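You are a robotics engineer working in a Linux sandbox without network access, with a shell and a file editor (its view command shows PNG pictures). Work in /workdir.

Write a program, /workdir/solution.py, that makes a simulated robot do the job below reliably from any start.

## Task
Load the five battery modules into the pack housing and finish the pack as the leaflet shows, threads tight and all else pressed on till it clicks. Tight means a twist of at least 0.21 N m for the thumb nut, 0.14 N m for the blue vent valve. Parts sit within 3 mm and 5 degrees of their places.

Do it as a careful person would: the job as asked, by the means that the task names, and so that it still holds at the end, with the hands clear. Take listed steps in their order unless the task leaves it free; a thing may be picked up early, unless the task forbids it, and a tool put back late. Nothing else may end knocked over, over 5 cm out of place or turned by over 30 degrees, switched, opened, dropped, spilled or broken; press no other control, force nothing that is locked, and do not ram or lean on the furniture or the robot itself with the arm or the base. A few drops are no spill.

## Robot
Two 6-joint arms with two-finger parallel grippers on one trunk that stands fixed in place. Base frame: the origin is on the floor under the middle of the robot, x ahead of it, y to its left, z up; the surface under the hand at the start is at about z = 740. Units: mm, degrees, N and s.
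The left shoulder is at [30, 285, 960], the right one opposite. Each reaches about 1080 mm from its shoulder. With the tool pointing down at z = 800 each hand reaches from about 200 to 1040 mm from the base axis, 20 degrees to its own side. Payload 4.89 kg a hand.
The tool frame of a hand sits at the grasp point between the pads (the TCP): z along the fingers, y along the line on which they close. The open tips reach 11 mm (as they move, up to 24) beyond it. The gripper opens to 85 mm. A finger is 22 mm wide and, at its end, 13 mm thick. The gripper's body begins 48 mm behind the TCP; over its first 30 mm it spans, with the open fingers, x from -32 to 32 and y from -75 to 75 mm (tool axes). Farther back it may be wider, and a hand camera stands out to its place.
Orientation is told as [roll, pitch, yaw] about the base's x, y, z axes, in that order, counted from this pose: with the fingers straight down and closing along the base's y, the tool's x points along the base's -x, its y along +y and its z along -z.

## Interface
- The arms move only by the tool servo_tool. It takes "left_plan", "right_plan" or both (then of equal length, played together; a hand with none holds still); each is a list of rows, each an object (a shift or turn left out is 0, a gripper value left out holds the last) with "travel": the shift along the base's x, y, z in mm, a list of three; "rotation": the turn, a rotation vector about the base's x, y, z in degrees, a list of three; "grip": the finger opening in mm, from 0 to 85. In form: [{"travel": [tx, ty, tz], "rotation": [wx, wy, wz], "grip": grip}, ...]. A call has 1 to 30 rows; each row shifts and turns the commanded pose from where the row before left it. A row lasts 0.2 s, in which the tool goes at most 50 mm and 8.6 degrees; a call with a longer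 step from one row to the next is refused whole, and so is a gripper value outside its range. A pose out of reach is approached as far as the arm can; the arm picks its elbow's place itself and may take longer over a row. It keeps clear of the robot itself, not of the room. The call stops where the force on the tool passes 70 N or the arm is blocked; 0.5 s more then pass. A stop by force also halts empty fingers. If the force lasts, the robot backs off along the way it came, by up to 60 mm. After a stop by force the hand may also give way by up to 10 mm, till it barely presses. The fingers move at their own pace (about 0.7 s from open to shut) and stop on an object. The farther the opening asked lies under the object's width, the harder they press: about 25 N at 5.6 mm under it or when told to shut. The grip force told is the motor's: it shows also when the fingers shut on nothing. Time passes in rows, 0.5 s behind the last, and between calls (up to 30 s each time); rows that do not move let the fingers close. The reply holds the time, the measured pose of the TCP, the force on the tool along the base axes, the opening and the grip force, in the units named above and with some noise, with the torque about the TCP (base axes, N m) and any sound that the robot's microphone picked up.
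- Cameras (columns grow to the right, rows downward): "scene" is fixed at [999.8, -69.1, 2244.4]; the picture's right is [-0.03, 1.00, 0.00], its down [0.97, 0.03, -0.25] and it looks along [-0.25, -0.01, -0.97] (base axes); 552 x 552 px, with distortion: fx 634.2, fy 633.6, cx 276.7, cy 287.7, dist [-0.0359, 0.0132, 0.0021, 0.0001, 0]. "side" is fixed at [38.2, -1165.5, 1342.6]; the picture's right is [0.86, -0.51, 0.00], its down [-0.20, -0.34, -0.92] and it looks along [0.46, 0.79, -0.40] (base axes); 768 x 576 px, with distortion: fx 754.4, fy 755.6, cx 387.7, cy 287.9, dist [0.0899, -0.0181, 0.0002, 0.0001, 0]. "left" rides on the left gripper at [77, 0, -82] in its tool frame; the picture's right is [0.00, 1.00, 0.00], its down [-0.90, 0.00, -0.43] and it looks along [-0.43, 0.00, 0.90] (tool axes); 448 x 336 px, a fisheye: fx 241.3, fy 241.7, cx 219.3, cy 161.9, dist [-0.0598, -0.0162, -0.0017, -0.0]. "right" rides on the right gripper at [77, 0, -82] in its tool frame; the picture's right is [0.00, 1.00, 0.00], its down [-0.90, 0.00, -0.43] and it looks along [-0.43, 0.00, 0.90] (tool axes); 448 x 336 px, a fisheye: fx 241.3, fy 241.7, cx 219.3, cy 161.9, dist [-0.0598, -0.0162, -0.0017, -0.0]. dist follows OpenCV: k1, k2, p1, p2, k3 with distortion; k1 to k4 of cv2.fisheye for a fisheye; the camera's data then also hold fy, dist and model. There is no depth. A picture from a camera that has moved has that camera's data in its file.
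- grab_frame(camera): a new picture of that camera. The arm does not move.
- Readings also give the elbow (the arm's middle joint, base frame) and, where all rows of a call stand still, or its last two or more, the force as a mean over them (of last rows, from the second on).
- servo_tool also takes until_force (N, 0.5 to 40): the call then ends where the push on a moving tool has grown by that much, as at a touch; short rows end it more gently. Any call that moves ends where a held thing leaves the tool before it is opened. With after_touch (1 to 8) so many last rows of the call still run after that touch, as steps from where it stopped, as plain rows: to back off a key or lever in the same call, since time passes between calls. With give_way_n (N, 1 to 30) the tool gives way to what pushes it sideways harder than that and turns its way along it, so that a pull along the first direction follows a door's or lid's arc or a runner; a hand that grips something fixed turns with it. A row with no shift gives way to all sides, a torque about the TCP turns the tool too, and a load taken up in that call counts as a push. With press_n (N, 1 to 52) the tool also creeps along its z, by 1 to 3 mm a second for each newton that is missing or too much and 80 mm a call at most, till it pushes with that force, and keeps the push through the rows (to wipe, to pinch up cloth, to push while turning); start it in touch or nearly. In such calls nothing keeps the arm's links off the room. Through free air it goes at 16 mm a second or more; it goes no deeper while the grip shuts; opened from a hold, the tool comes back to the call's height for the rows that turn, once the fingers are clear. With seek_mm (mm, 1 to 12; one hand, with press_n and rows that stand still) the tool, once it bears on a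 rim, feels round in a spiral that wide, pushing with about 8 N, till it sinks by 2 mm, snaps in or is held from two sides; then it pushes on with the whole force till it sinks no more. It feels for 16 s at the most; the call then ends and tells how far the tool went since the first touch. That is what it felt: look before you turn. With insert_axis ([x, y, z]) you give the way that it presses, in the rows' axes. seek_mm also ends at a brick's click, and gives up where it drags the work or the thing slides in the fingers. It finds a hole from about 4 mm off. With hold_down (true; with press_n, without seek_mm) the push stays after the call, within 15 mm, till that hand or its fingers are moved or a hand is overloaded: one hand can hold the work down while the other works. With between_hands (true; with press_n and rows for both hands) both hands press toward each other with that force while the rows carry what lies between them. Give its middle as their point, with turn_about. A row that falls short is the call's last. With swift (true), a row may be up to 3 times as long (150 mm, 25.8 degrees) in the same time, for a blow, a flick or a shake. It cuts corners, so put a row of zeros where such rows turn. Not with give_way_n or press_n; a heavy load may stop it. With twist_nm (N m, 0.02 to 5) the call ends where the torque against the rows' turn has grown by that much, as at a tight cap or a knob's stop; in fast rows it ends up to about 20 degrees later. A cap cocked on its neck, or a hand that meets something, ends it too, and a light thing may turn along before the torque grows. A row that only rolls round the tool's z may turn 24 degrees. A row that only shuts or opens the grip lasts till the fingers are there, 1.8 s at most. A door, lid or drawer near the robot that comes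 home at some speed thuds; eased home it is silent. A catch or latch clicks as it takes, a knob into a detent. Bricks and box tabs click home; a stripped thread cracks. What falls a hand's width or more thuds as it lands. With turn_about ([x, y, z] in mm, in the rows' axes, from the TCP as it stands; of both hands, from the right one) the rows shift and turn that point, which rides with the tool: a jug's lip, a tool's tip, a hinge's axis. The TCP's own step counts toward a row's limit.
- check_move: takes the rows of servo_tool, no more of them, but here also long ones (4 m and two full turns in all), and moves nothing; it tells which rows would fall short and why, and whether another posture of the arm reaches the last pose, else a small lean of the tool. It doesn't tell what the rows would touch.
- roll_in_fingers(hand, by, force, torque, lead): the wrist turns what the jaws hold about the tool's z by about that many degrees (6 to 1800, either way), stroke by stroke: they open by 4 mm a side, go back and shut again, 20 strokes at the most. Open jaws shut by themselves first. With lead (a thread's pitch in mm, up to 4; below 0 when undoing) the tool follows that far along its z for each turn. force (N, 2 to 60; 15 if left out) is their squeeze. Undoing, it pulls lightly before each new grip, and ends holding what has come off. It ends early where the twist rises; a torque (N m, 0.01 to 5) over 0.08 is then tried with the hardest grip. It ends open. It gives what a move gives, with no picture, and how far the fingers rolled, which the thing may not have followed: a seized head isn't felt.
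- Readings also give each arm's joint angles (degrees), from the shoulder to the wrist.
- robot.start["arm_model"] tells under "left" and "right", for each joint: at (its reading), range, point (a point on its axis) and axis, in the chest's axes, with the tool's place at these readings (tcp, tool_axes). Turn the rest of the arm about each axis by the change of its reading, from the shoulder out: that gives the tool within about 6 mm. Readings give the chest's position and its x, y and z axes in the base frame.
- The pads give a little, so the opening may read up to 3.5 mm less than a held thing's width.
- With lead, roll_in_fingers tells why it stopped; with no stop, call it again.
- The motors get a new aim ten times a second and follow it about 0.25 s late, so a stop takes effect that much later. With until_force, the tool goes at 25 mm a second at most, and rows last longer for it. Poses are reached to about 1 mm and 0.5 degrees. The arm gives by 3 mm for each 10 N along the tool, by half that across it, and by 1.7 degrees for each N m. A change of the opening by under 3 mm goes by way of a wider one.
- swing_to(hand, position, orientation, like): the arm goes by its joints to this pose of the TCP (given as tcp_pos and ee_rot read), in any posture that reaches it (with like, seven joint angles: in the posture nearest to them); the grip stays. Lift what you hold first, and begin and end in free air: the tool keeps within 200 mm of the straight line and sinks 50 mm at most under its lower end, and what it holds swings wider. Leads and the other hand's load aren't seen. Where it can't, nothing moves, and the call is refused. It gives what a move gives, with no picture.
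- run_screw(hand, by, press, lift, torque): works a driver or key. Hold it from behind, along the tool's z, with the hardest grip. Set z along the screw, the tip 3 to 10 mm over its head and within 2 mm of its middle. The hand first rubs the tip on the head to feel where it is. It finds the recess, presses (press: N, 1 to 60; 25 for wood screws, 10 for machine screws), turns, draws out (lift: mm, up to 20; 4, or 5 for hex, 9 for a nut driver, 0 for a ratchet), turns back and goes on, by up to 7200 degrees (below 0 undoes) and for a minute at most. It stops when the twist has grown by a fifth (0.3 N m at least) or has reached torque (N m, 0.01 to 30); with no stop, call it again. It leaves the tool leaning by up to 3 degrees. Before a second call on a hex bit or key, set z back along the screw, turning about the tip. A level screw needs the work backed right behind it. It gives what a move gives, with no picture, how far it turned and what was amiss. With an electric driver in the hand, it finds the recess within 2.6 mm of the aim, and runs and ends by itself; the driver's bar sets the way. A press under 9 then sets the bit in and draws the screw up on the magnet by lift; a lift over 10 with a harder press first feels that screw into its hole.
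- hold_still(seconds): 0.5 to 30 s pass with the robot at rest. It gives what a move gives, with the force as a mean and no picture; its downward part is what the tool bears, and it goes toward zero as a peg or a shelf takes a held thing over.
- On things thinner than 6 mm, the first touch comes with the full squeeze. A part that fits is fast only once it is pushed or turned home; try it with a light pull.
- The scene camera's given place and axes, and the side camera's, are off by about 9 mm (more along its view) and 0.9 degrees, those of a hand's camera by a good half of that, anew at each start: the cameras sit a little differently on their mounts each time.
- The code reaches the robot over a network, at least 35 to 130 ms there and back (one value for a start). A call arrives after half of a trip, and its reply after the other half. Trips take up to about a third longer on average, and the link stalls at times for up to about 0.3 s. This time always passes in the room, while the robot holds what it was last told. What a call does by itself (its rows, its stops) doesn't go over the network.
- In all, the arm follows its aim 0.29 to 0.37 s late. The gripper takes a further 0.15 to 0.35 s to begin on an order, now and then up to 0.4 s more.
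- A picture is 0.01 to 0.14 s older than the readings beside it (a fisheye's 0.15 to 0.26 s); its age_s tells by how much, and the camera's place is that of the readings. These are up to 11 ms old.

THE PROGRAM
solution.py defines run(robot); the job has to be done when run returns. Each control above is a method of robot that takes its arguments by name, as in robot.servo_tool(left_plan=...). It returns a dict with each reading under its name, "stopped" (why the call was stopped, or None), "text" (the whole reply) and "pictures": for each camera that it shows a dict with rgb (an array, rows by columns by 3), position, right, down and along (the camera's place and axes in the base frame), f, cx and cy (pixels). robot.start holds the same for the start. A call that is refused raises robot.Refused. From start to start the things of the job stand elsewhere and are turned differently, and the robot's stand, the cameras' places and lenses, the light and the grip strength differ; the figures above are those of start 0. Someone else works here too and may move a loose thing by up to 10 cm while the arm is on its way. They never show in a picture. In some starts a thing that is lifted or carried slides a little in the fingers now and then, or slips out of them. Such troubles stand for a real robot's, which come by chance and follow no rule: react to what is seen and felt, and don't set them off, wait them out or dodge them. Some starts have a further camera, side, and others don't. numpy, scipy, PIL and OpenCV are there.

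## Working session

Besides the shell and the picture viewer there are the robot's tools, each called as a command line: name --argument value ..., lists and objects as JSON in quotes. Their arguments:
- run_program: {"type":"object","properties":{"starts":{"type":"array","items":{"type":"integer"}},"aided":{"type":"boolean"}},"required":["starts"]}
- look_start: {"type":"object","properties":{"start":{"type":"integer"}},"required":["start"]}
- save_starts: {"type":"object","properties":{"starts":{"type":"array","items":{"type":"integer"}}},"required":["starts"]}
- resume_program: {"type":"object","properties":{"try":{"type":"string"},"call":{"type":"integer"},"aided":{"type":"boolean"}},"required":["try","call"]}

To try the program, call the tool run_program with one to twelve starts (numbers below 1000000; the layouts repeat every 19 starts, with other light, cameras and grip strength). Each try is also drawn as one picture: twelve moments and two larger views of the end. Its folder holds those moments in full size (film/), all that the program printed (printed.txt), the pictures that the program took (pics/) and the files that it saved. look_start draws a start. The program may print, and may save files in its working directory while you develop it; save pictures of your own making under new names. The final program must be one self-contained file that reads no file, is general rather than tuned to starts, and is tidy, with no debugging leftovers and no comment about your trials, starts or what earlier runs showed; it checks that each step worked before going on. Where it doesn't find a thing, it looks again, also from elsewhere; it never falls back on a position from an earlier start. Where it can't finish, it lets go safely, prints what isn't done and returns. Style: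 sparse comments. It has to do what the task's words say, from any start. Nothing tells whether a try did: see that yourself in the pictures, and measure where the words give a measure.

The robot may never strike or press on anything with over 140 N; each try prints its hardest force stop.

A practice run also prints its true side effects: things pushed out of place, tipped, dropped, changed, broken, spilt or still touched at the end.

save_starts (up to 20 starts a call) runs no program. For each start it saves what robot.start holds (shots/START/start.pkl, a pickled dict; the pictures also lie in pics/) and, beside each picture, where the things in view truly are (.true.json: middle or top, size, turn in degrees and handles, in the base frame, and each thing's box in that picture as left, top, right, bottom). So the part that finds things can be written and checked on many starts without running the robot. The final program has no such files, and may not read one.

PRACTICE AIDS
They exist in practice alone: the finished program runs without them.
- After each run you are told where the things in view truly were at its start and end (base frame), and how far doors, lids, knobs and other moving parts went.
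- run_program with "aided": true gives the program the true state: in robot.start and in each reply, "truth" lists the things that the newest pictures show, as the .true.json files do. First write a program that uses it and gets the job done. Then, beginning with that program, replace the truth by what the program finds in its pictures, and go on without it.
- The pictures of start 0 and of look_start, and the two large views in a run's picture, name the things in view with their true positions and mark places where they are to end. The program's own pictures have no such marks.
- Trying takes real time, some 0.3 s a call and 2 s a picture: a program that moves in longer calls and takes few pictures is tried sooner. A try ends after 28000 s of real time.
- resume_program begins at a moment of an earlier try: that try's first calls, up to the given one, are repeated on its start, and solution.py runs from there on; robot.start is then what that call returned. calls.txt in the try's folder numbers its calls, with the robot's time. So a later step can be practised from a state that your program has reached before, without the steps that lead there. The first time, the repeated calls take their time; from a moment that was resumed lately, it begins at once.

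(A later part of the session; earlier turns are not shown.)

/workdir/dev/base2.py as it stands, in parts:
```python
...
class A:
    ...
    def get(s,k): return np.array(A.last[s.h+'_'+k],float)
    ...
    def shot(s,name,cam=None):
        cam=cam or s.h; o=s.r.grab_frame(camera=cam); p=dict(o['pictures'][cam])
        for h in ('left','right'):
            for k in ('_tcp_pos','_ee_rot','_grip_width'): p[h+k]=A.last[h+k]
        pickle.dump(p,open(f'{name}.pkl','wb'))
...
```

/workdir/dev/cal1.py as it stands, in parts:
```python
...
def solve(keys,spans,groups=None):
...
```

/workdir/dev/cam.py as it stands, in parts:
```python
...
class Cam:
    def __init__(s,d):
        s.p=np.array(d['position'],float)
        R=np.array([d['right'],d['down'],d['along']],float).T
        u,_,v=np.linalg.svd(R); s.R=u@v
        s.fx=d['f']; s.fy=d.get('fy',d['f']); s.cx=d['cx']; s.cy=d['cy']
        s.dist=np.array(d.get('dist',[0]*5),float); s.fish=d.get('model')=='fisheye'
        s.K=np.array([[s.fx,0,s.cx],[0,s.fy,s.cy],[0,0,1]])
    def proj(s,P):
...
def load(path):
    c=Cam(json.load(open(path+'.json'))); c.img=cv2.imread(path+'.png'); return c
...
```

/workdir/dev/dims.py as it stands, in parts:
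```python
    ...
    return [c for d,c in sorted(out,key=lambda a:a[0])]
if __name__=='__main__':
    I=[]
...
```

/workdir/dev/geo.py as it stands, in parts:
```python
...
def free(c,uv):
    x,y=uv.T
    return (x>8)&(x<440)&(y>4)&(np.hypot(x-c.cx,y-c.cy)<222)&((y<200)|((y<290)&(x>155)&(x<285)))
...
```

View /workdir/pics/a.png

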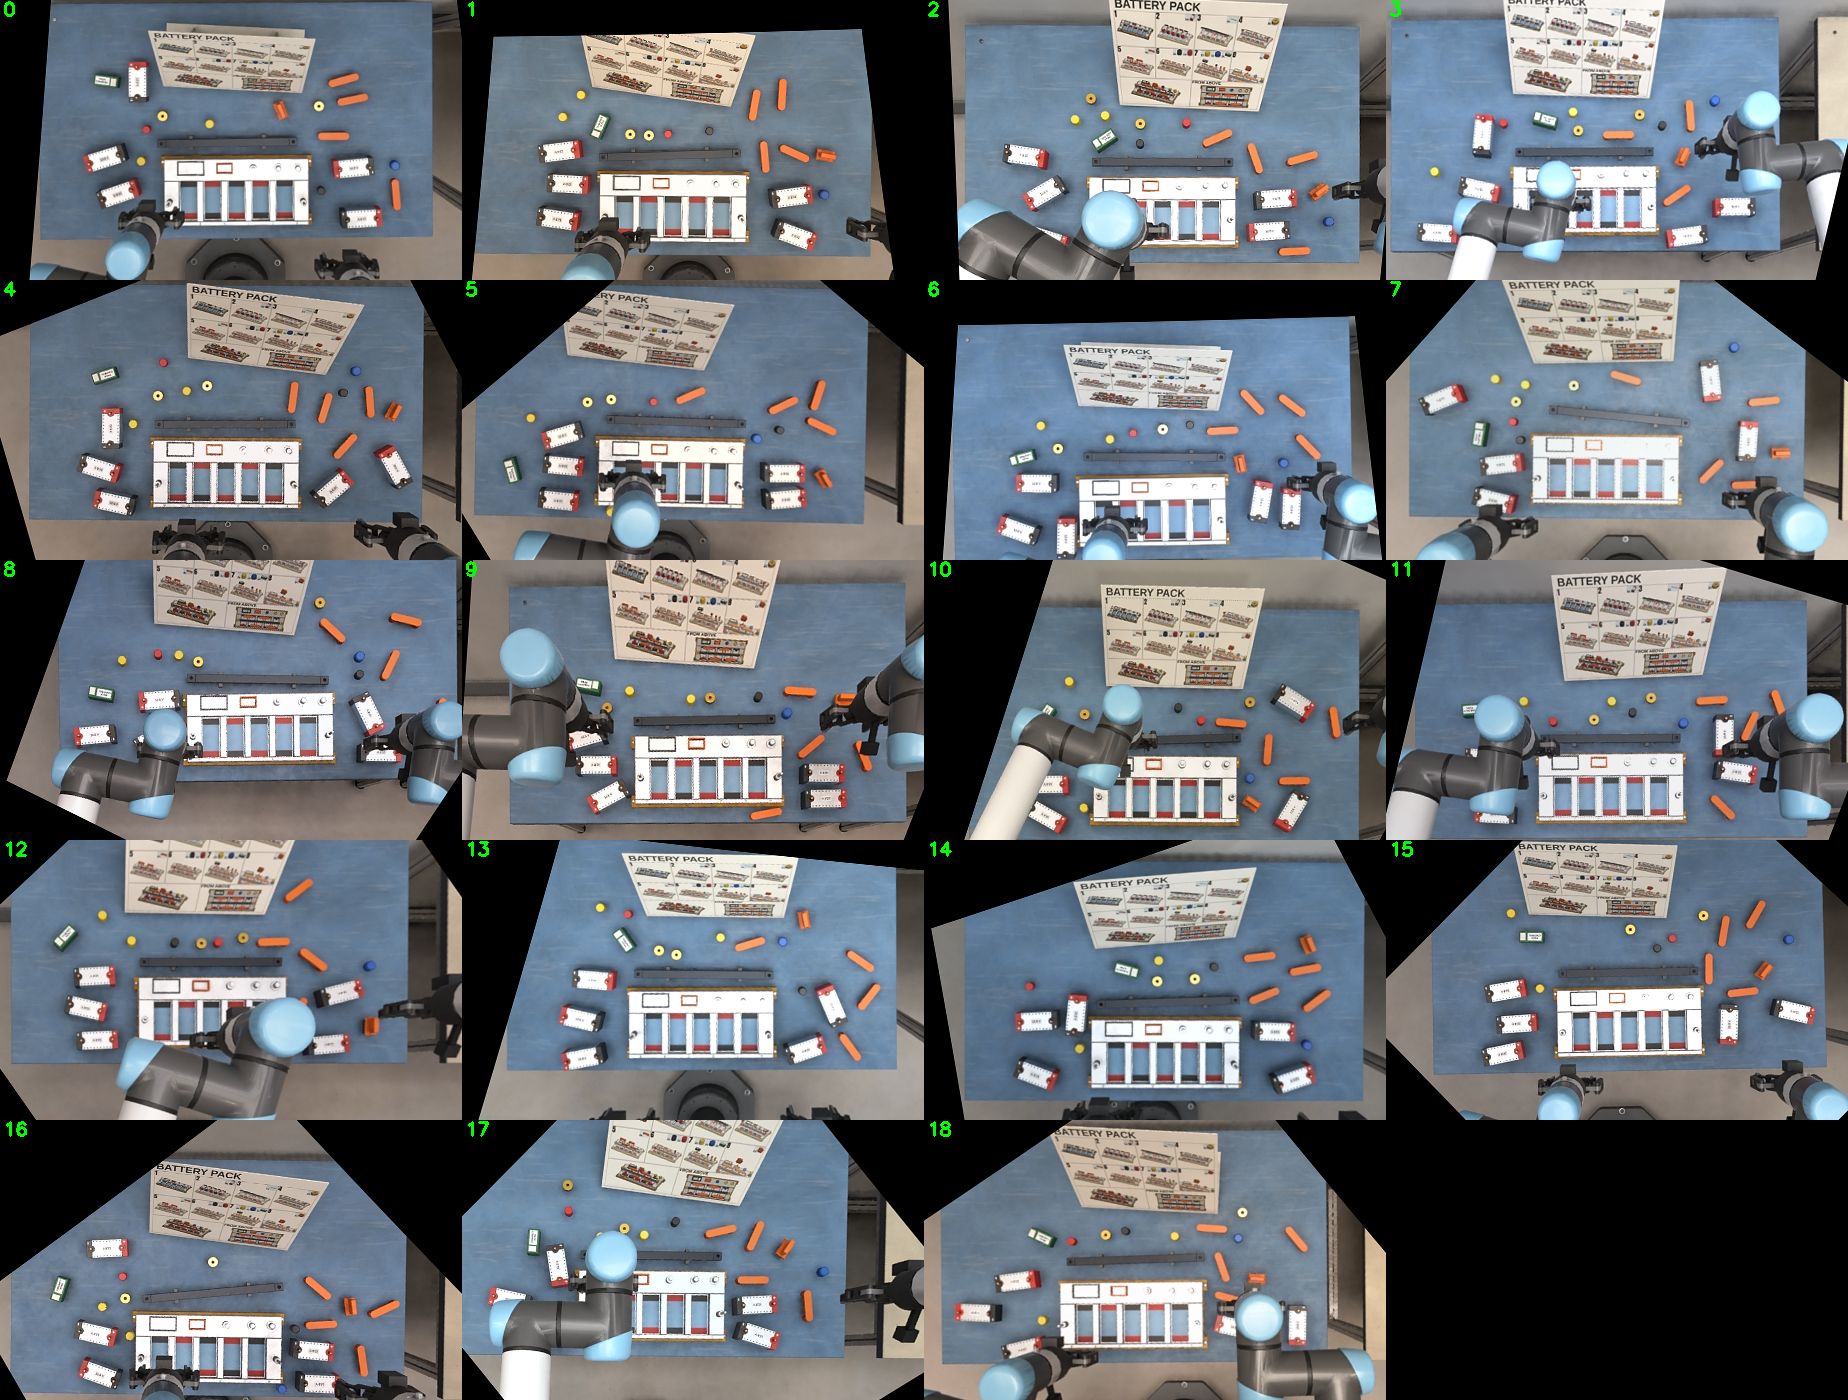

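```bash
cd /workdir/dev; python - <<'EOF'
from geo import *
import json
np.set_printoptions(precision=2,suppress=True,linewidth=150)
ims=[];S={}
for cam in ('scene','left','right'):
  for n in range(19):
    c=load(f'../shots/{n}/pics/000_{cam}'); T=[t for t in json.load(open(f'../shots/{n}/pics/000_{cam}.true.json'))['things'] if 'box' in t]
    g=np.stack(np.meshgrid(np.arange(450,950,15),np.arange(-500,500,15),[740]),-1).reshape(-1,3); uv=c.proj(g).round().astype(int); m=((uv>=0)&(uv<(c.img.shape[1],c.img.shape[0]))).all(1)
    if cam!='scene': m&=free(c,uv)
    px=c.img[uv[m,1],uv[m,0],::-1].astype(float)+4; blue=px[:,2]/px[:,0]; tab=np.median(px[blue>np.median(blue)],0)
    S.setdefault((cam!='scene','tab'),[]).append([np.log(tab[0]/tab[1]),np.log(tab[2]/tab[1]),tab.mean()/100])
    row=[]
    for nm in ('thumb','yellow','red pole','black pole','orange','black clamp'):
        L=[t for t in T if t['name'].startswith(nm)]
        if not L: row.append(np.zeros((84,84,3),np.uint8)); continue
        t=L[-1]; b=t['box']; u=((b[0]+b[2])/2,(b[1]+b[3])/2)
        row.append(cv2.resize(cv2.getRectSubPix(c.img,(28,28) if nm not in('orange','small') else (60,60),u),(84,84),interpolation=cv2.INTER_CUBIC))
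        if cam=='scene' or free(c,np.array([u]))[0]:
            v=(np.median(cv2.getRectSubPix(c.img,(7,7),u).reshape(-1,3)[:,::-1],0)+4)/tab
            S.setdefault((cam!='scene',nm),[]).append([np.log(v[0]/v[1]),np.log(v[2]/v[1]),np.log(v.max())])
    if cam=='scene': ims.append(np.vstack(row[:4]))
for k,v in S.items(): print(k,len(v),*np.percentile(v,[5,50,95],axis=0).T)
cv2.imwrite('../pics/a.png',np.hstack(ims))
EOF
```

```text
(False, 'tab') 19 [-0.24 -0.19 -0.14] [0.11 0.16 0.2 ] [1.16 1.27 1.46]
(False, 'thumb') 19 [0.16 0.26 0.4 ] [-0.92 -0.66 -0.33] [0.64 0.78 0.96]
(False, 'yellow') 19 [0.25 0.31 0.34] [-1.33 -1.13 -0.88] [0.72 0.83 0.92]
(False, 'red pole') 18 [0.9  1.06 1.23] [-0.26 -0.22 -0.18] [0.58 0.71 0.76]
(False, 'black pole') 19 [0.16 0.21 0.22] [-0.18 -0.17 -0.14] [-0.41 -0.22 -0.01]
(False, 'orange') 19 [0.47 0.76 0.88] [-0.87 -0.7  -0.42] [0.63 0.84 0.9 ]
(False, 'black clamp') 19 [0.16 0.17 0.19] [-0.12 -0.1  -0.08] [-0.37 -0.14 -0.02]
(True, 'tab') 38 [-0.25 -0.18 -0.12] [0.11 0.16 0.22] [1.03 1.25 1.47]
(True, 'yellow') 22 [0.22 0.31 0.36] [-1.57 -1.21 -0.79] [0.38 0.75 0.94]
(True, 'red pole') 26 [0.84 1.27 1.37] [-0.3  -0.24 -0.11] [0.19 0.53 0.74]
(True, 'black pole') 24 [0.09 0.18 0.24] [-0.17 -0.13 -0.06] [-0.99 -0.6  -0.27]
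(True, 'black clamp') 31 [0.16 0.18 0.2 ] [-0.13 -0.11 -0.08] [-0.65 -0.52 -0.39]
(True, 'thumb') 20 [0.38 0.41 0.44] [-0.97 -0.92 -0.8 ] [0.34 0.45 0.54]
(True, 'orange') 20 [0.7  0.86 0.93] [-1.16 -0.93 -0.68] [0.58 0.84 0.94]
```

View /workdir/pics/a.png

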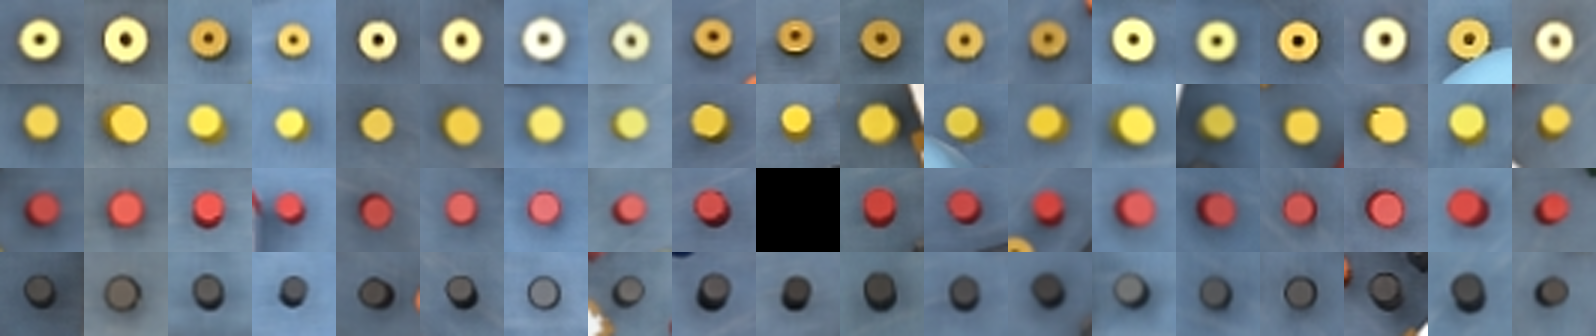

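```bash
mkdir -p /workdir/src; cd /workdir/src; cat > p1_model.py <<'EOF'
"""Assembles the battery pack in the order of the leaflet.

Poses are 4x4 matrices or [x, y, z, roll, pitch, yaw] in mm and degrees. A hand's frame sits at
its TCP with z toward the wrist; a part's frame sits at the middle of its underside.
"""
from collections import namedtuple
from dataclasses import dataclass

import cv2
import numpy as np
from scipy.optimize import least_squares
from scipy.spatial.transform import Rotation

TABLE = 740.0
SIDES = {'left': 1, 'right': -1}


# ---------------------------------------------------------------- geometry

def frame(x=0, y=0, z=0, roll=0, pitch=0, yaw=0):
    T = np.eye(4)
    T[:3, :3] = Rotation.from_euler('xyz', [roll, pitch, yaw], degrees=True).as_matrix()
    T[:3, 3] = x, y, z
    return T


def numbers(T):
    return np.r_[T[:3, 3], Rotation.from_matrix(T[:3, :3]).as_euler('xyz', degrees=True)]


def apply(T, points):
    return np.asarray(points, float) @ T[:3, :3].T + T[:3, 3]


inv = np.linalg.inv
norm = np.linalg.norm


def wrap(angle, period=360):
    return (angle + period / 2) % period - period / 2


def heading(T):
    return np.degrees(np.arctan2(T[1, 0], T[0, 0]))


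def tilt(T):
    return np.degrees(np.arccos(np.clip(T[2, 2], -1, 1)))


def box(x0, x1, y0, y1):
    return np.array([[x0, y0], [x1, y0], [x1, y1], [x0, y1]], float)


def plate(half_x, half_y, x=0, y=0):
    return box(x - half_x, x + half_x, y - half_y, y + half_y)


def disc(radius, x=0, y=0):
    a = np.arange(28) * np.pi / 14
    return np.c_[x + radius * np.cos(a), y + radius * np.sin(a)]


def stadium(half_length, radius):
    a = np.linspace(-np.pi / 2, np.pi / 2, 13)
    end = np.c_[half_length + radius * np.cos(a), radius * np.sin(a)]
    return np.vstack([end, -end])


class Prism(namedtuple('Prism', 'outline z0 z1 colour', defaults=[None])):
    """A convex outline drawn up from z0 to z1."""

    def points(self, step=1e9):
        """Points along its upper and lower rim."""
        ends = zip(self.outline, np.roll(self.outline, -1, 0))
        rim = np.vstack([np.linspace(a, b, int(norm(b - a) / step) + 1, endpoint=False) for a, b in ends])
        return np.vstack([np.c_[rim, np.full(len(rim), z)] for z in (self.z1, self.z0)])

    def entry(self, eye, points):
        """Where the rays from eye through points enter it (1 is at the point, inf is a miss)."""
        side = np.roll(self.outline, -1, 0) - self.outline
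        normals = np.vstack([np.c_[side[:, 1], -side[:, 0], np.zeros(len(side))], [0, 0, 1], [0, 0, -1]])
        levels = np.r_[(normals[:-2, :2] * self.outline).sum(1), self.z1, -self.z0]
        slope = (points - eye) @ normals.T
        t = (levels - normals @ eye) / np.where(slope == 0, 1e-9, slope)
        first, last = np.where(slope < 0, t, -np.inf).max(1), np.where(slope >= 0, t, np.inf).min(1)
        return np.where((first < last) & (last > 0), first, np.inf)

    def silhouette(self, eye):
        """Rows of point, tangent and outward direction along its outline as seen from eye."""
        side = np.roll(self.outline, -1, 0) - self.outline
        length = norm(side, axis=1)
        along = side / length[:, None]
        out = np.c_[along[:, 1], -along[:, 0]]
        facing = ((eye[:2] - self.outline) * out).sum(1) > 0
        rows = []
        for i, corner in enumerate(self.outline):
            for z, up, seen in ((self.z1, 1, eye[2] > self.z1), (self.z0, -1, eye[2] < self.z0)):
                if facing[i] != seen:
                    rows += [[*(corner + a * side[i]), z, *along[i], 0, *out[i], up] for a in stations(length[i])]
            if facing[i] != facing[i - 1] and self.z1 - self.z0 > 8:
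                rows += [[*corner, self.z0 + a * (self.z1 - self.z0), 0, 0, 1, *(out[i] + out[i - 1]), 0]
                         for a in stations(self.z1 - self.z0)]
        return np.array(rows).reshape(-1, 9)


def stations(length):
    count = max(1, int(length / 2.6))
    at = (np.arange(count) + .5) / count
    return at[1:-1] if count > 2 else at


# ---------------------------------------------------------------- the kit

# Weights of red, green and blue that make each colour stand out from its surroundings.
CONTRAST = {
    'red': (1, -.5, -.5), 'orange': (.7, 0, -.7), 'yellow': (.4, .4, -.8), 'brass': (.4, .4, -.8),
    'green': (-.6, .9, -.6), 'blue': (-1, -.6, .6), 'dark': (-.3, -.3, -.4), 'hole': (-.5, -.5, 0),
    'white': (.7, .2, 0), 'paper': (.7, .2, 0),
}


@dataclass(eq=False)
class Kind:
    name: str
    prisms: list
    period: float = 0        # it looks the same after this turn; 0 if it is round
    width: float = 0         # between the pads
    tips: float = 0          # height of the fingertips on it
    shifts: tuple = (0,)     # places along it where it may be gripped
    top: float = 0           # height of the face to press on

    def edges(self, eye):
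        """Rows of point, tangent, outward direction and contrast of the edges seen from eye."""
        rows = []
        for prism in self.prisms:
            if prism.colour:
                edge = prism.silhouette(eye)
                for other in self.prisms:
                    if other is not prism:
                        t = other.entry(eye, edge[:, :3] + .5 * edge[:, 6:])
                        edge = edge[t == np.inf if other.colour == prism.colour else t >= 1]
                rows.append(np.c_[edge, np.tile(CONTRAST[prism.colour], (len(edge), 1))])
        return np.vstack(rows)

    def points(self, step=6):
        return np.vstack([prism.points(step) for prism in self.prisms])


def cap(name, radius, height, colour):
    return Kind(name, [Prism(disc(radius), 0, height, colour)], 0, 2 * radius, 9, top=height)


MODULE = Kind('module', [
    Prism(box(44, 60, -26, 26), 0, 40, 'red'), Prism(box(-60, -44, -26, 26), 0, 40, 'dark'),
    Prism(plate(44, 26), 0, 40), Prism(plate(33, 20), 40, 40.1, 'metal'),
    Prism(disc(10, 45), 40, 41), Prism(disc(10, -45), 40, 41),
    Prism(disc(3.5, 45), 41, 53), Prism(disc(3.5, -45), 41, 53)], 360, 52, 25, (0, 20, -20), 40)
BAR = Kind('clamp bar', [
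    Prism(plate(210, 12), 0, 10, 'dark'), Prism(disc(5, 198), 10, 10.1), Prism(disc(5, -198), 10, 10.1)],
    180, 24, 2.5, top=10)
NUT = Kind('thumb nut', [
    Prism(disc(15), 6.7, 19, 'brass'), Prism(disc(9), 0, 6.7), Prism(disc(4), 19, 19.1, 'hole')], 0, 30, 7, top=19)
LINK = Kind('link', [
    Prism(stadium(36, 11), 15, 19.8, 'orange'), Prism(disc(10.8, 36), 0, 15, 'orange'),
    Prism(disc(10.8, -36), 0, 15, 'orange'), Prism(plate(36, 7), 6, 15)], 180, 22, 8, (0, 20, -20, 34, -34), 19.8)
RED_COVER = cap('red pole cover', 11.9, 22, 'red')
BLACK_COVER = cap('black pole cover', 11.9, 22, 'dark')
COOLANT_CAP = cap('coolant cap', 12.2, 22.7, 'yellow')
VALVE = Kind('vent valve', [Prism(disc(14), 0, 17.6, 'blue'), Prism(disc(12.5), 17.6, 20, 'blue')], 0, 28, 6, top=20)
CONTROLLER = Kind('controller', [
    Prism(plate(35.2, 16.9), 0, 32.2, 'green'), Prism(box(-10.6, 31.6, -11.2, 11.2), 32.2, 32.3, 'white'),
    Prism(box(-31.4, -15.2, -11, 11), 32.2, 38), Prism(box(-31.4, -15.2, -11, 11), 38, 38.1, 'white')],
    360, 34, 14, (0, 12, -12), 32.3)
PLUG = Kind('service plug', [
    Prism(plate(25.8, 15.8), 15, 21, 'orange'), Prism(plate(21.3, 6.6), 21, 45.3, 'orange'),
    Prism(plate(20, 10.6), 0, 15, 'dark')], 180, 14, 25, top=45.3)
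KIT = {MODULE: 5, BAR: 1, CONTROLLER: 1, LINK: 4, PLUG: 1, NUT: 2, VALVE: 1, COOLANT_CAP: 2,
       RED_COVER: 1, BLACK_COVER: 1}
BAR_REST = 12
LEAFLET = Kind('leaflet', [Prism(box(0, 302, -211, 211), -1, 0, 'paper')], 360)
LEAFLET_SLOPE = 60

# The housing's frame sits on the table under the middle bay, x toward the ports.
BAYS = 72 * np.arange(-2, 3)
RED_END = (-1, 1, -1, 1, -1)
FLOOR, RIM, STUD_Y = 22, 38, 198


class HousingKind(Kind):
    WALLS = [Prism(box(-61, 61, y + 27, y + 45), 0, RIM - .3) for y in (-216, *BAYS)] + [
        Prism(box(61, 123, -213, 213), 0, RIM - .3), Prism(box(-75, -61, -213, 213), 0, RIM - .3)]

    def edges(self, eye):
        rows = []

        def line(a, b, count, out, contrast):
            along = np.subtract(b, a) / norm(np.subtract(b, a))
            rows.extend([*p, *along, *out, *contrast] for p in np.linspace(a, b, count))

        bright = np.full(3, 1 / 3)
        for y, red in zip(BAYS, RED_END):
            for s in (-1, 1):
                line((39.4 * s, y - 20, FLOOR), (39.4 * s, y + 20, FLOOR), 9, (-s, 0, 0),
                     CONTRAST['red' if s == red else 'dark'])
                if (eye[1] - y) * s < -3:
                    line((-45, y + 28.3 * s, RIM), (45, y + 28.3 * s, RIM), 10, (0, -s, 0), bright)
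                line((42 * red, y + 24.4 * s, FLOOR), (53 * red, y + 24.4 * s, FLOOR), 3, (0, s, 0), CONTRAST['red'])
        for s in (-1, 1):
            line((-52, 213.5 * s, RIM), (112, 213.5 * s, RIM), 25, (0, s, 0), bright)
        line((123.5, -200, RIM), (123.5, 200, RIM), 45, (1, 0, 0), bright)
        rows = np.array(rows)
        for wall in self.WALLS:
            rows = rows[wall.entry(eye, rows[:, :3]) >= 1]
        return rows


HOUSING = HousingKind('housing', [Prism(box(-75, 123.5, -213.5, 213.5), RIM - 1, RIM, 'white')] + [
    prism for y, red in zip(BAYS, RED_END) for prism in (
        Prism(plate(61, 28, 0, y), RIM, RIM + .1), Prism(plate(9, 22, 48 * red, y), FLOOR, FLOOR + .1, 'red'),
        Prism(plate(36, 20, 0, y), FLOOR, FLOOR + .1, 'table'))], 360)
HOUSING_BODY = Prism(box(-75, 123.5, -213.5, 213.5), 0, RIM)
HOUSING_BASE = Prism(box(-88, 136, -225, 225), 0, 14)


# ---------------------------------------------------------------- the gripper

def tip_reach(opening):
    return np.interp(opening, [0, 12, 24, 36, 52, 70, 85], [23.8, 24.1, 24.1, 22.9, 20.7, 16.1, 11])


def gripper_boxes(opening):
    """Rows of x0, x1, y0, y1 and the lowest z, for one half of the hand (y > 0)."""
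    pad, tip = opening / 2, -tip_reach(opening)
    return np.array([[-11, 11, pad, pad + 13, tip], [-14, 14, pad, pad + 30, tip + 39],
                     [-18, 18, 12, 75, 29], [-36, 36, 0, 75, 47], [-102, 0, 0, 26, 64], [-62, 62, 0, 62, 170]])


CAMERA_MOUNT = np.eye(4)
CAMERA_MOUNT[:3] = np.c_[frame(pitch=-25.54)[:3, :3] @ [[0, 1, 0], [1, 0, 0], [0, 0, -1]], [-77, 0, 82]]
EOF
cat > p2_vision.py <<'EOF'


# ---------------------------------------------------------------- pictures

class View:
    """A picture with its camera's pose; hand is the hand's pose for a camera that rides on one."""

    def __init__(self, picture, pose=None, hand=None, opening=85):
        self.rgb = np.asarray(picture['rgb'], np.float32)
        self.hand, self.opening = hand, opening
        self.pose = np.eye(4) if pose is None else pose
        if pose is None:
            axes = np.array([picture[key] for key in ('right', 'down', 'along')], float).T
            self.pose[:3] = np.c_[Rotation.from_matrix(axes).as_matrix(), picture['position']]
        self.focus = np.array([picture['f'], picture.get('fy', picture['f'])])
        self.centre = np.array([picture['cx'], picture['cy']])
        self.dist = picture.get('dist', [0] * 5)
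        self.fisheye = picture.get('model') == 'fisheye'
        self.usable = self.find_usable()

    @property
    def eye(self):
        return self.pose[:3, 3]

    def project(self, points):
        q = (points - self.eye) @ self.pose[:3, :3]
        if self.fisheye:
            r = np.hypot(q[..., 0], q[..., 1])
            angle = np.minimum(np.arctan2(r, q[..., 2]), 1.45)
            scale = angle * np.polyval([*self.dist[3::-1], 1], angle ** 2) / np.maximum(r, 1e-9)
            return q[..., :2] * scale[..., None] * self.focus + self.centre
        x, y = np.moveaxis(np.clip(q[..., :2] / np.maximum(q[..., 2:], 1e-3), -1.2, 1.2), -1, 0)
        k1, k2, p1, p2, k3 = self.dist
        r2 = x * x + y * y
        gain = np.polyval([k3, k2, k1, 1], r2)
        return np.stack([x * gain + 2 * p1 * x * y + p2 * (r2 + 2 * x * x),
                         y * gain + p1 * (r2 + 2 * y * y) + 2 * p2 * x * y], -1) * self.focus + self.centre

    def find_usable(self):
        mask = np.zeros(self.rgb.shape[:2], np.uint8)
        mask[3:-3, 3:-3] = 1
        if self.hand is not None:
            rows, columns = np.indices(mask.shape)
            mask[np.hypot(columns - self.centre[0], rows - self.centre[1]) > 222] = 0
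            for x0, x1, y0, y1, low in gripper_boxes(self.opening)[:4]:
                for s in (-1, 1):
                    solid = Prism(box(x0 - 1, x1 + 1, s * y0, s * (y1 + 2)), low - 1, 70)
                    outline = self.project(apply(self.hand, solid.points(8)))
                    cv2.fillConvexPoly(mask, cv2.convexHull(outline.round().astype(np.int32)), 0)
        return cv2.erode(mask, np.ones((3, 3), np.uint8))

    def sample(self, image, pixels, method=cv2.INTER_LINEAR):
        return cv2.remap(image, pixels.astype(np.float32), None, method)

    def measure(self, edges, span):
        """Finds each edge near where it should be: pixel, normal, and whether it was seen."""
        point, along, out, contrast = np.split(edges, 4, 1)
        pixel = self.project(point)
        along = self.project(point + .2 * along) - pixel
        along /= norm(along, axis=1, keepdims=True) + 1e-12
        normal = along[:, ::-1] * [-1, 1]
        normal *= np.sign(((self.project(point + .2 * out) - pixel) * normal).sum(1))[:, None]
        steps = np.arange(-span - 1, span + 1.01, .5)
        line = pixel[:, None] + steps[:, None] * normal[:, None]
        colours = sum(self.sample(self.rgb, line + k * along[:, None], cv2.INTER_CUBIC) for k in (-1, 0, 1)) / 3
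        profile = (colours * contrast[:, None]).sum(2)
        fall = profile[:, :-2] - profile[:, 2:]
        a, b, c, steps = fall[:, :-2], fall[:, 1:-1], fall[:, 2:], steps[2:-2]
        peaks = np.where((b >= a) & (b >= c), b, 0)
        best = np.arange(len(point)), np.argmax(peaks * np.exp(-.5 * (steps / span) ** 2), 1)
        offset = steps[best[1]] + .25 * (a[best] - c[best]) / np.minimum(a[best] - 2 * b[best] + c[best], -1e-6)
        return pixel + normal * offset[:, None], normal, peaks[best] > 4.5

    def visible(self, points):
        return self.sample(self.usable, self.project(points)[None], cv2.INTER_NEAREST)[0] > 0

    def colours(self):
        """Masks of the colours, judged against the table's colour nearby."""
        rgb = cv2.GaussianBlur(self.rgb, (0, 0), .6) + 4
        usable = (self.usable > 0) & (rgb.max(2) > 50)
        blueness = np.log(rgb[..., 2] / rgb[..., 0])
        table = np.median(rgb[usable & (blueness >= np.percentile(blueness[usable], 75))], 0)
        relative = np.log(rgb / table)
        grey = relative.mean(2)
        plain = (usable & (np.ptp(relative, axis=2) < .26) & (abs(grey) < .45)).astype(np.float32)
        table = (cv2.GaussianBlur(rgb * plain[..., None], (0, 0), 16) + .03 * table) / (
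            cv2.GaussianBlur(plain, (0, 0), 16)[..., None] + .03)
        r, g, b = np.moveaxis(np.log(rgb / table), -1, 0)
        warm, cool, light = r - g - .16, b - g + .13, np.maximum(np.maximum(r, g), b)
        strength, hue = np.hypot(warm, cool), np.degrees(np.arctan2(cool, warm))

        def within(first, last, least=.27):
            return ((hue - first) % 360 < last - first) & (strength > least)

        is_ = {'red': within(-23, 30, .35), 'orange': within(-62, -23), 'yellow': within(-112, -62),
               'green': within(-185, -112, .2), 'blue': within(95, 165, .5), 'hole': light < .2}
        coloured = is_['red'] | is_['orange'] | is_['yellow'] | is_['green'] | is_['blue']
        is_['white'] = is_['metal'] = ~coloured & (r > .42) & (strength < .27)
        is_['dark'] = ~coloured & ~is_['white'] & (r - b - .5 * np.minimum(light, 0) > .24)
        is_['table'] = ~coloured & ~is_['white'] & ~is_['dark']
        is_['brass'] = within(-112, -52) | is_['white']
        is_['paper'] = is_['white'] | is_['yellow'] | is_['orange']
        return is_


Fit = namedtuple('Fit', 'pose quality points pixels normals')
ON_TABLE = (30, 30, 0, 0, 0, 20)


def fit(view, kind, pose, freedom=ON_TABLE, spans=(6, 4, 3, 2, 2), axes=np.eye(4)):
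    """Moves the model till its edges lie on the picture's; freedom is its leeway along and about axes."""
    freedom = np.array(freedom, float)
    free = np.flatnonzero(freedom)
    pivot = frame(*apply(pose, [0, 0, kind.top / 2]))
    pivot[:3, :3] = axes[:3, :3]
    start, shift = inv(pivot) @ pose, np.zeros(6)

    def moved(by):
        return pivot @ frame(*by) @ start

    for span in spans:
        pose = moved(shift)
        local = kind.edges(apply(inv(pose), view.eye))
        edges = np.c_[apply(pose, local[:, :3]), local[:, 3:6] @ pose[:3, :3].T, local[:, 6:9] @ pose[:3, :3].T,
                      local[:, 9:]]
        shown = view.visible(edges[:, :3]) if len(edges) else np.zeros(0, bool)
        if shown.sum() < 10:
            return Fit(pose, 0, *np.zeros((3, 0, 3)))
        pixels, normals, seen = view.measure(edges[shown], span)
        points, pixels, normals = local[shown][seen, :3], pixels[seen], normals[seen]

        def misfit(by):
            return ((view.project(apply(moved(by), points)) - pixels) * normals).sum(1)

        error = misfit(shift)
        slope = np.array([(misfit(shift + 1e-3 * np.eye(6)[k]) - error) / 1e-3 for k in free]).T
        prior, step = 1 / freedom[free] ** 2, np.zeros(len(free))
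        for _ in range(12):
            weighted = slope.T / (1 + ((error + slope @ step) / (.2 * span)) ** 2)
            step = -np.linalg.solve(weighted @ slope + np.diag(prior), weighted @ error + prior * shift[free])
        shift[free] += step
    close = abs(error + slope @ step) < .8
    return Fit(moved(shift), close.sum() / max(shown.sum(), .4 * len(local)), points[close], pixels[close],
               normals[close])


class Plan:
    """A picture's colours laid out on a level plane, in which the models are sought."""
    CELL = 2.0
    CORNER = np.array([250.0, -800.0])
    SHAPE = (600, 800)

    def __init__(self, view, table, height=15):
        self.view, self.table, self.level = view, table, table + height
        grid = np.moveaxis(np.indices(self.SHAPE), 0, -1) * self.CELL + self.CORNER
        points = np.dstack([grid, np.full(self.SHAPE, self.level)])
        pixels = view.project(points)
        steep = norm(grid - view.eye[:2], axis=2) < 1.6 * (view.eye[2] - self.level)
        self.open = view.sample(view.usable, pixels, cv2.INTER_NEAREST) * steep.astype(np.float32)
        self.maps = {name: view.sample(mask.astype(np.float32), pixels) for name, mask in view.colours().items()}

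    def cells(self, points):
        eye = self.view.eye
        scale = (eye[2] - self.level) / np.maximum(eye[2] - points[:, 2:], 30)
        return (eye[:2] + (points[:, :2] - eye[:2]) * scale - self.CORNER) / self.CELL

    def draw(self, image, corner, pose, prism, value):
        outline = self.cells(apply(pose, prism.points()))[:, ::-1] - corner[::-1]
        cv2.fillConvexPoly(image, cv2.convexHull((outline * 16).round().astype(np.int32)), value, shift=4)

    def cover(self, pose, prisms, margin=2):
        """Takes what is explained by these prisms out of the search."""
        mask = np.zeros(self.SHAPE, np.uint8)
        for prism in prisms:
            self.draw(mask, np.zeros(2), pose, prism, 1)
        self.open *= 1 - cv2.dilate(mask, np.ones((2 * margin + 1,) * 2, np.uint8))

    def match(self, kind, pose, reach):
        """The best score of the model within reach (mm) of this pose, and its pose there."""
        cells = self.cells(apply(pose, kind.points(1e9)))
        corner = np.floor(cells.min(0)).astype(int) - 5
        size = np.ceil(cells.max(0)).astype(int) + 6 - corner
        slack = int(reach / self.CELL)
        low, high = corner - slack, corner + size + slack
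        if size.max() > 500 or (high <= 0).any() or (low >= self.SHAPE).any():
            return -1, pose
        eye = apply(inv(pose), self.view.eye)
        order = range(len(kind.prisms))
        if kind is not HOUSING:
            order = sorted(order, key=lambda i: (kind.prisms[i].z1 * np.sign(eye[2] - kind.top / 2),
                                                 -norm(kind.prisms[i].outline.mean(0) - eye[:2])))
        picture = np.zeros(size, np.uint8)
        names = [None, *sorted({prism.colour for prism in kind.prisms if prism.colour})]
        for i in order:
            self.draw(picture, corner, pose, kind.prisms[i], 1 + names.index(kind.prisms[i].colour))
        body = (picture > 0).astype(np.uint8)
        ring = cv2.dilate(body, disc_kernel(3)) - cv2.dilate(body, disc_kernel(1))

        def window(image):
            inside = image[max(low[0], 0):high[0], max(low[1], 0):high[1]]
            before = np.maximum(-low, 0)
            return np.pad(inside, np.c_[before, high - low - before - inside.shape])

        open_ = window(self.open)

        def share(name, region):
            region = region.astype(np.float32)
            return (cv2.matchTemplate(window(self.maps[name]) * open_, region, cv2.TM_CCORR),
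                    np.maximum(cv2.matchTemplate(open_, region, cv2.TM_CCORR), .6 * region.sum() + 1e-3))

        score = weights = 0
        for k, name in enumerate(names):
            region = picture == k + 1
            if name and region.any():
                score = score + np.divide(*share(name, region)) * region.sum() ** .5
                weights += region.sum() ** .5
        score = score / max(weights, 1) * (.4 + .6 * np.divide(*share('table', ring)))
        best = np.unravel_index(np.argmax(score), score.shape)
        shift = (np.array(best) - slack) * self.CELL
        height = apply(pose, [0, 0, kind.top / 2])[2]
        shift *= (self.view.eye[2] - height) / (self.view.eye[2] - self.level)
        return score[best], frame(*shift) @ pose

    def blobs(self, name, least):
        """Middle and extent (mm) of the patches of a colour."""
        mask = (self.maps[name] * self.open > .5).astype(np.uint8)
        mask = cv2.morphologyEx(mask, cv2.MORPH_OPEN, disc_kernel(1))
        _, _, stats, middles = cv2.connectedComponentsWithStats(mask)
        return [(middle[::-1] * self.CELL + self.CORNER, max(stat[2:4]) * self.CELL)
                for stat, middle in zip(stats[1:], middles[1:]) if stat[4] * self.CELL ** 2 > least]

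    def search(self, kind, poses, reach):
        score, pose = max((self.match(kind, pose, reach) for pose in poses), key=lambda found: found[0])
        return self.match(kind, pose, 8) if score > 0 else (score, pose)

    def find_housing(self):
        poses = [frame(600, 0, self.table, yaw=yaw) for yaw in range(-40, 41, 4)]
        score, pose = self.search(HOUSING, poses, 330)
        return self.search(HOUSING, [pose @ frame(yaw=yaw) for yaw in (-2, -1, 0, 1, 2)], 20)

    def find_leaflet(self):
        lean = frame(pitch=-LEAFLET_SLOPE)
        pose, turns, reach = frame(900, 0, self.table), range(-30, 31, 6), 330
        for _ in range(3):
            score, pose = self.search(LEAFLET, [pose @ frame(yaw=yaw) @ lean for yaw in turns], reach)
            pose, turns, reach = pose @ inv(lean), range(-6, 7, 2), 60
        return score, fit(self.view, LEAFLET, pose @ lean, spans=(8, 6, 4, 3, 2)).pose

    def find_parts(self, kinds):
        """The parts that stand on the table, best explanation first."""
        found = []
        for _ in range(3):
            offers = []
            for kind in kinds:
                key = kind.prisms[0]
                area = cv2.contourArea(key.outline.astype(np.float32))
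                base = frame(z=self.table + (BAR_REST if kind is BAR else 0))
                for middle, extent in self.blobs(key.colour, .3 * area):
                    if extent < 3 * np.ptp(key.outline, axis=0).max() + 100:
                        turns = np.arange(0, kind.period or 1, 3 if kind is BAR else 12)
                        key_middle = frame(*-key.outline.mean(0))
                        poses = [frame(*middle, yaw=yaw) @ base @ key_middle for yaw in turns]
                        score, pose = self.search(kind, poses, min(extent / 2, 60) + 6)
                        if score > .55:
                            offers.append((score, kind, pose))
            count = len(found)
            for score, kind, pose in sorted(offers, key=lambda offer: -offer[0] - .2 * (offer[1] is MODULE)):
                if self.match(kind, pose, 0)[0] > max(.55, score - .15):
                    result = fit(self.view, kind, pose, (4, 4, 0, 0, 0, 6 * bool(kind.period)),
                                 (5, 3, 2, 2) if self.view.fisheye else (3, 2, 2))
                    if result.quality > .4:
                        found.append(Part(kind, result.pose, score * result.quality))
                        self.cover(result.pose, kind.prisms)
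            if len(found) == count:
                break
        return found


def disc_kernel(radius):
    return cv2.getStructuringElement(cv2.MORPH_ELLIPSE, (2 * radius + 1,) * 2)


@dataclass(eq=False)
class Part:
    kind: Kind
    pose: np.ndarray
    trust: float = 1

    @property
    def xy(self):
        return self.pose[:2, 3]
EOF
sed -i "s/            if prism.colour:\$/            if prism.colour in CONTRAST:/" p1_model.py
cat > ../dev/t1.py <<'EOF'
import sys,json,time,pickle,glob,os
exec(open('/workdir/src/p1_model.py').read()+open('/workdir/src/p2_vision.py').read())
np.set_printoptions(precision=1,suppress=True,linewidth=170)
NAMES={'small battery module':MODULE,'black clamp bar':BAR,'thumb nut':NUT,'orange busbar link':LINK,'red pole cover':RED_COVER,'black pole cover':BLACK_COVER,'yellow coolant cap':COOLANT_CAP}
PAL={'table':(120,90,60),'red':(0,0,255),'orange':(0,140,255),'yellow':(0,255,255),'green':(0,180,0),'blue':(255,0,0),'dark':(0,0,0),'white':(255,255,255)}
def labelimg(v):
    m=v.colours(); im=np.zeros(v.rgb.shape,np.uint8)
    for k,c in PAL.items(): im[m[k]]=c
    im[v.usable==0]=(90,0,90); return im
def overlay(v,parts,s=1,im=None):
    im=cv2.resize(v.rgb[...,::-1].astype(np.uint8) if im is None else im,None,fx=s,fy=s,interpolation=cv2.INTER_CUBIC)
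    for k,T in parts:
        e=k.edges(apply(inv(T),v.eye))
        if not len(e): continue
        for u in v.project(apply(T,e[:,:3])): cv2.circle(im,tuple((((u+.5)*s-.5)*16).astype(int)),8,(0,255,0),-1,16,4)
    return im
def tile(ims,n):
    ims=list(ims)
    while len(ims)%n: ims.append(np.zeros_like(ims[0]))
    return np.vstack([np.hstack(ims[i:i+n]) for i in range(0,len(ims),n)])
if __name__=='__main__':
    ims=[]
    for n in map(int,sys.argv[1:]):
        s=pickle.load(open(f'/workdir/shots/{n}/start.pkl','rb')); v=View(s['pictures']['scene']); t0=time.time()
        p=Plan(v,TABLE); sc,H=p.find_housing(); f=fit(v,HOUSING,H,spans=(3,2,2)); p.cover(H,[HOUSING_BODY,HOUSING_BASE]); t1=time.time()
        sl,L=p.find_leaflet(); p.cover(L,LEAFLET.prisms); t2=time.time()
        parts=p.find_parts(KIT); t3=time.time()
        T=json.load(open(f'/workdir/shots/{n}/pics/000_scene.true.json'))['things']
        miss=[t['name'][:9] for t in T if 'box' in t and not any(q.kind is NAMES[t['name']] and norm(q.xy-t['centre'][:2])<50 for q in parts)]
        cnt={k.name:sum(q.kind is k for q in parts)-c for k,c in KIT.items()}
        print(n,'H',round(sc,2),numbers(H)[[0,1,5]],round(f.quality,2),'L',round(sl,2),numbers(L)[[0,1]],round(heading(L)),'t',np.diff([t0,t1,t2,t3]),{k:c for k,c in cnt.items() if c},'mintrust',round(min(q.trust for q in parts),2))
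        ims+=[overlay(v,[(HOUSING,H),(LEAFLET,L)]+[(q.kind,q.pose) for q in parts]),labelimg(v)]
    cv2.imwrite('/workdir/pics/a.png',tile([cv2.resize(i,(552,552)) for i in ims[:6]],3))
EOF
cd ../dev; python t1.py 0 4 13
```

```text
0 H 0.64 [600.  -16.2   0. ] 0.95 L 0.64 [928.6  -4. ] -3 t [ 3.   0.8 16.1] {'clamp bar': -1, 'thumb nut': -1, 'vent valve': -1, 'coolant cap': 1} mintrust 0.44
4 H 0.67 [593.9  16.2   0. ] 1.0 L 0.71 [940.9 -76.9] -7 t [ 3.   0.9 14.2] {'black pole cover': 2} mintrust 0.29
13 H 0.67 [624.3 -26.3   0. ] 0.92 L 0.77 [969.2 -64.3] -1 t [ 3.1  0.8 11.1] {'clamp bar': -1, 'thumb nut': -2, 'vent valve': -1, 'coolant cap': 2} mintrust 0.38
```

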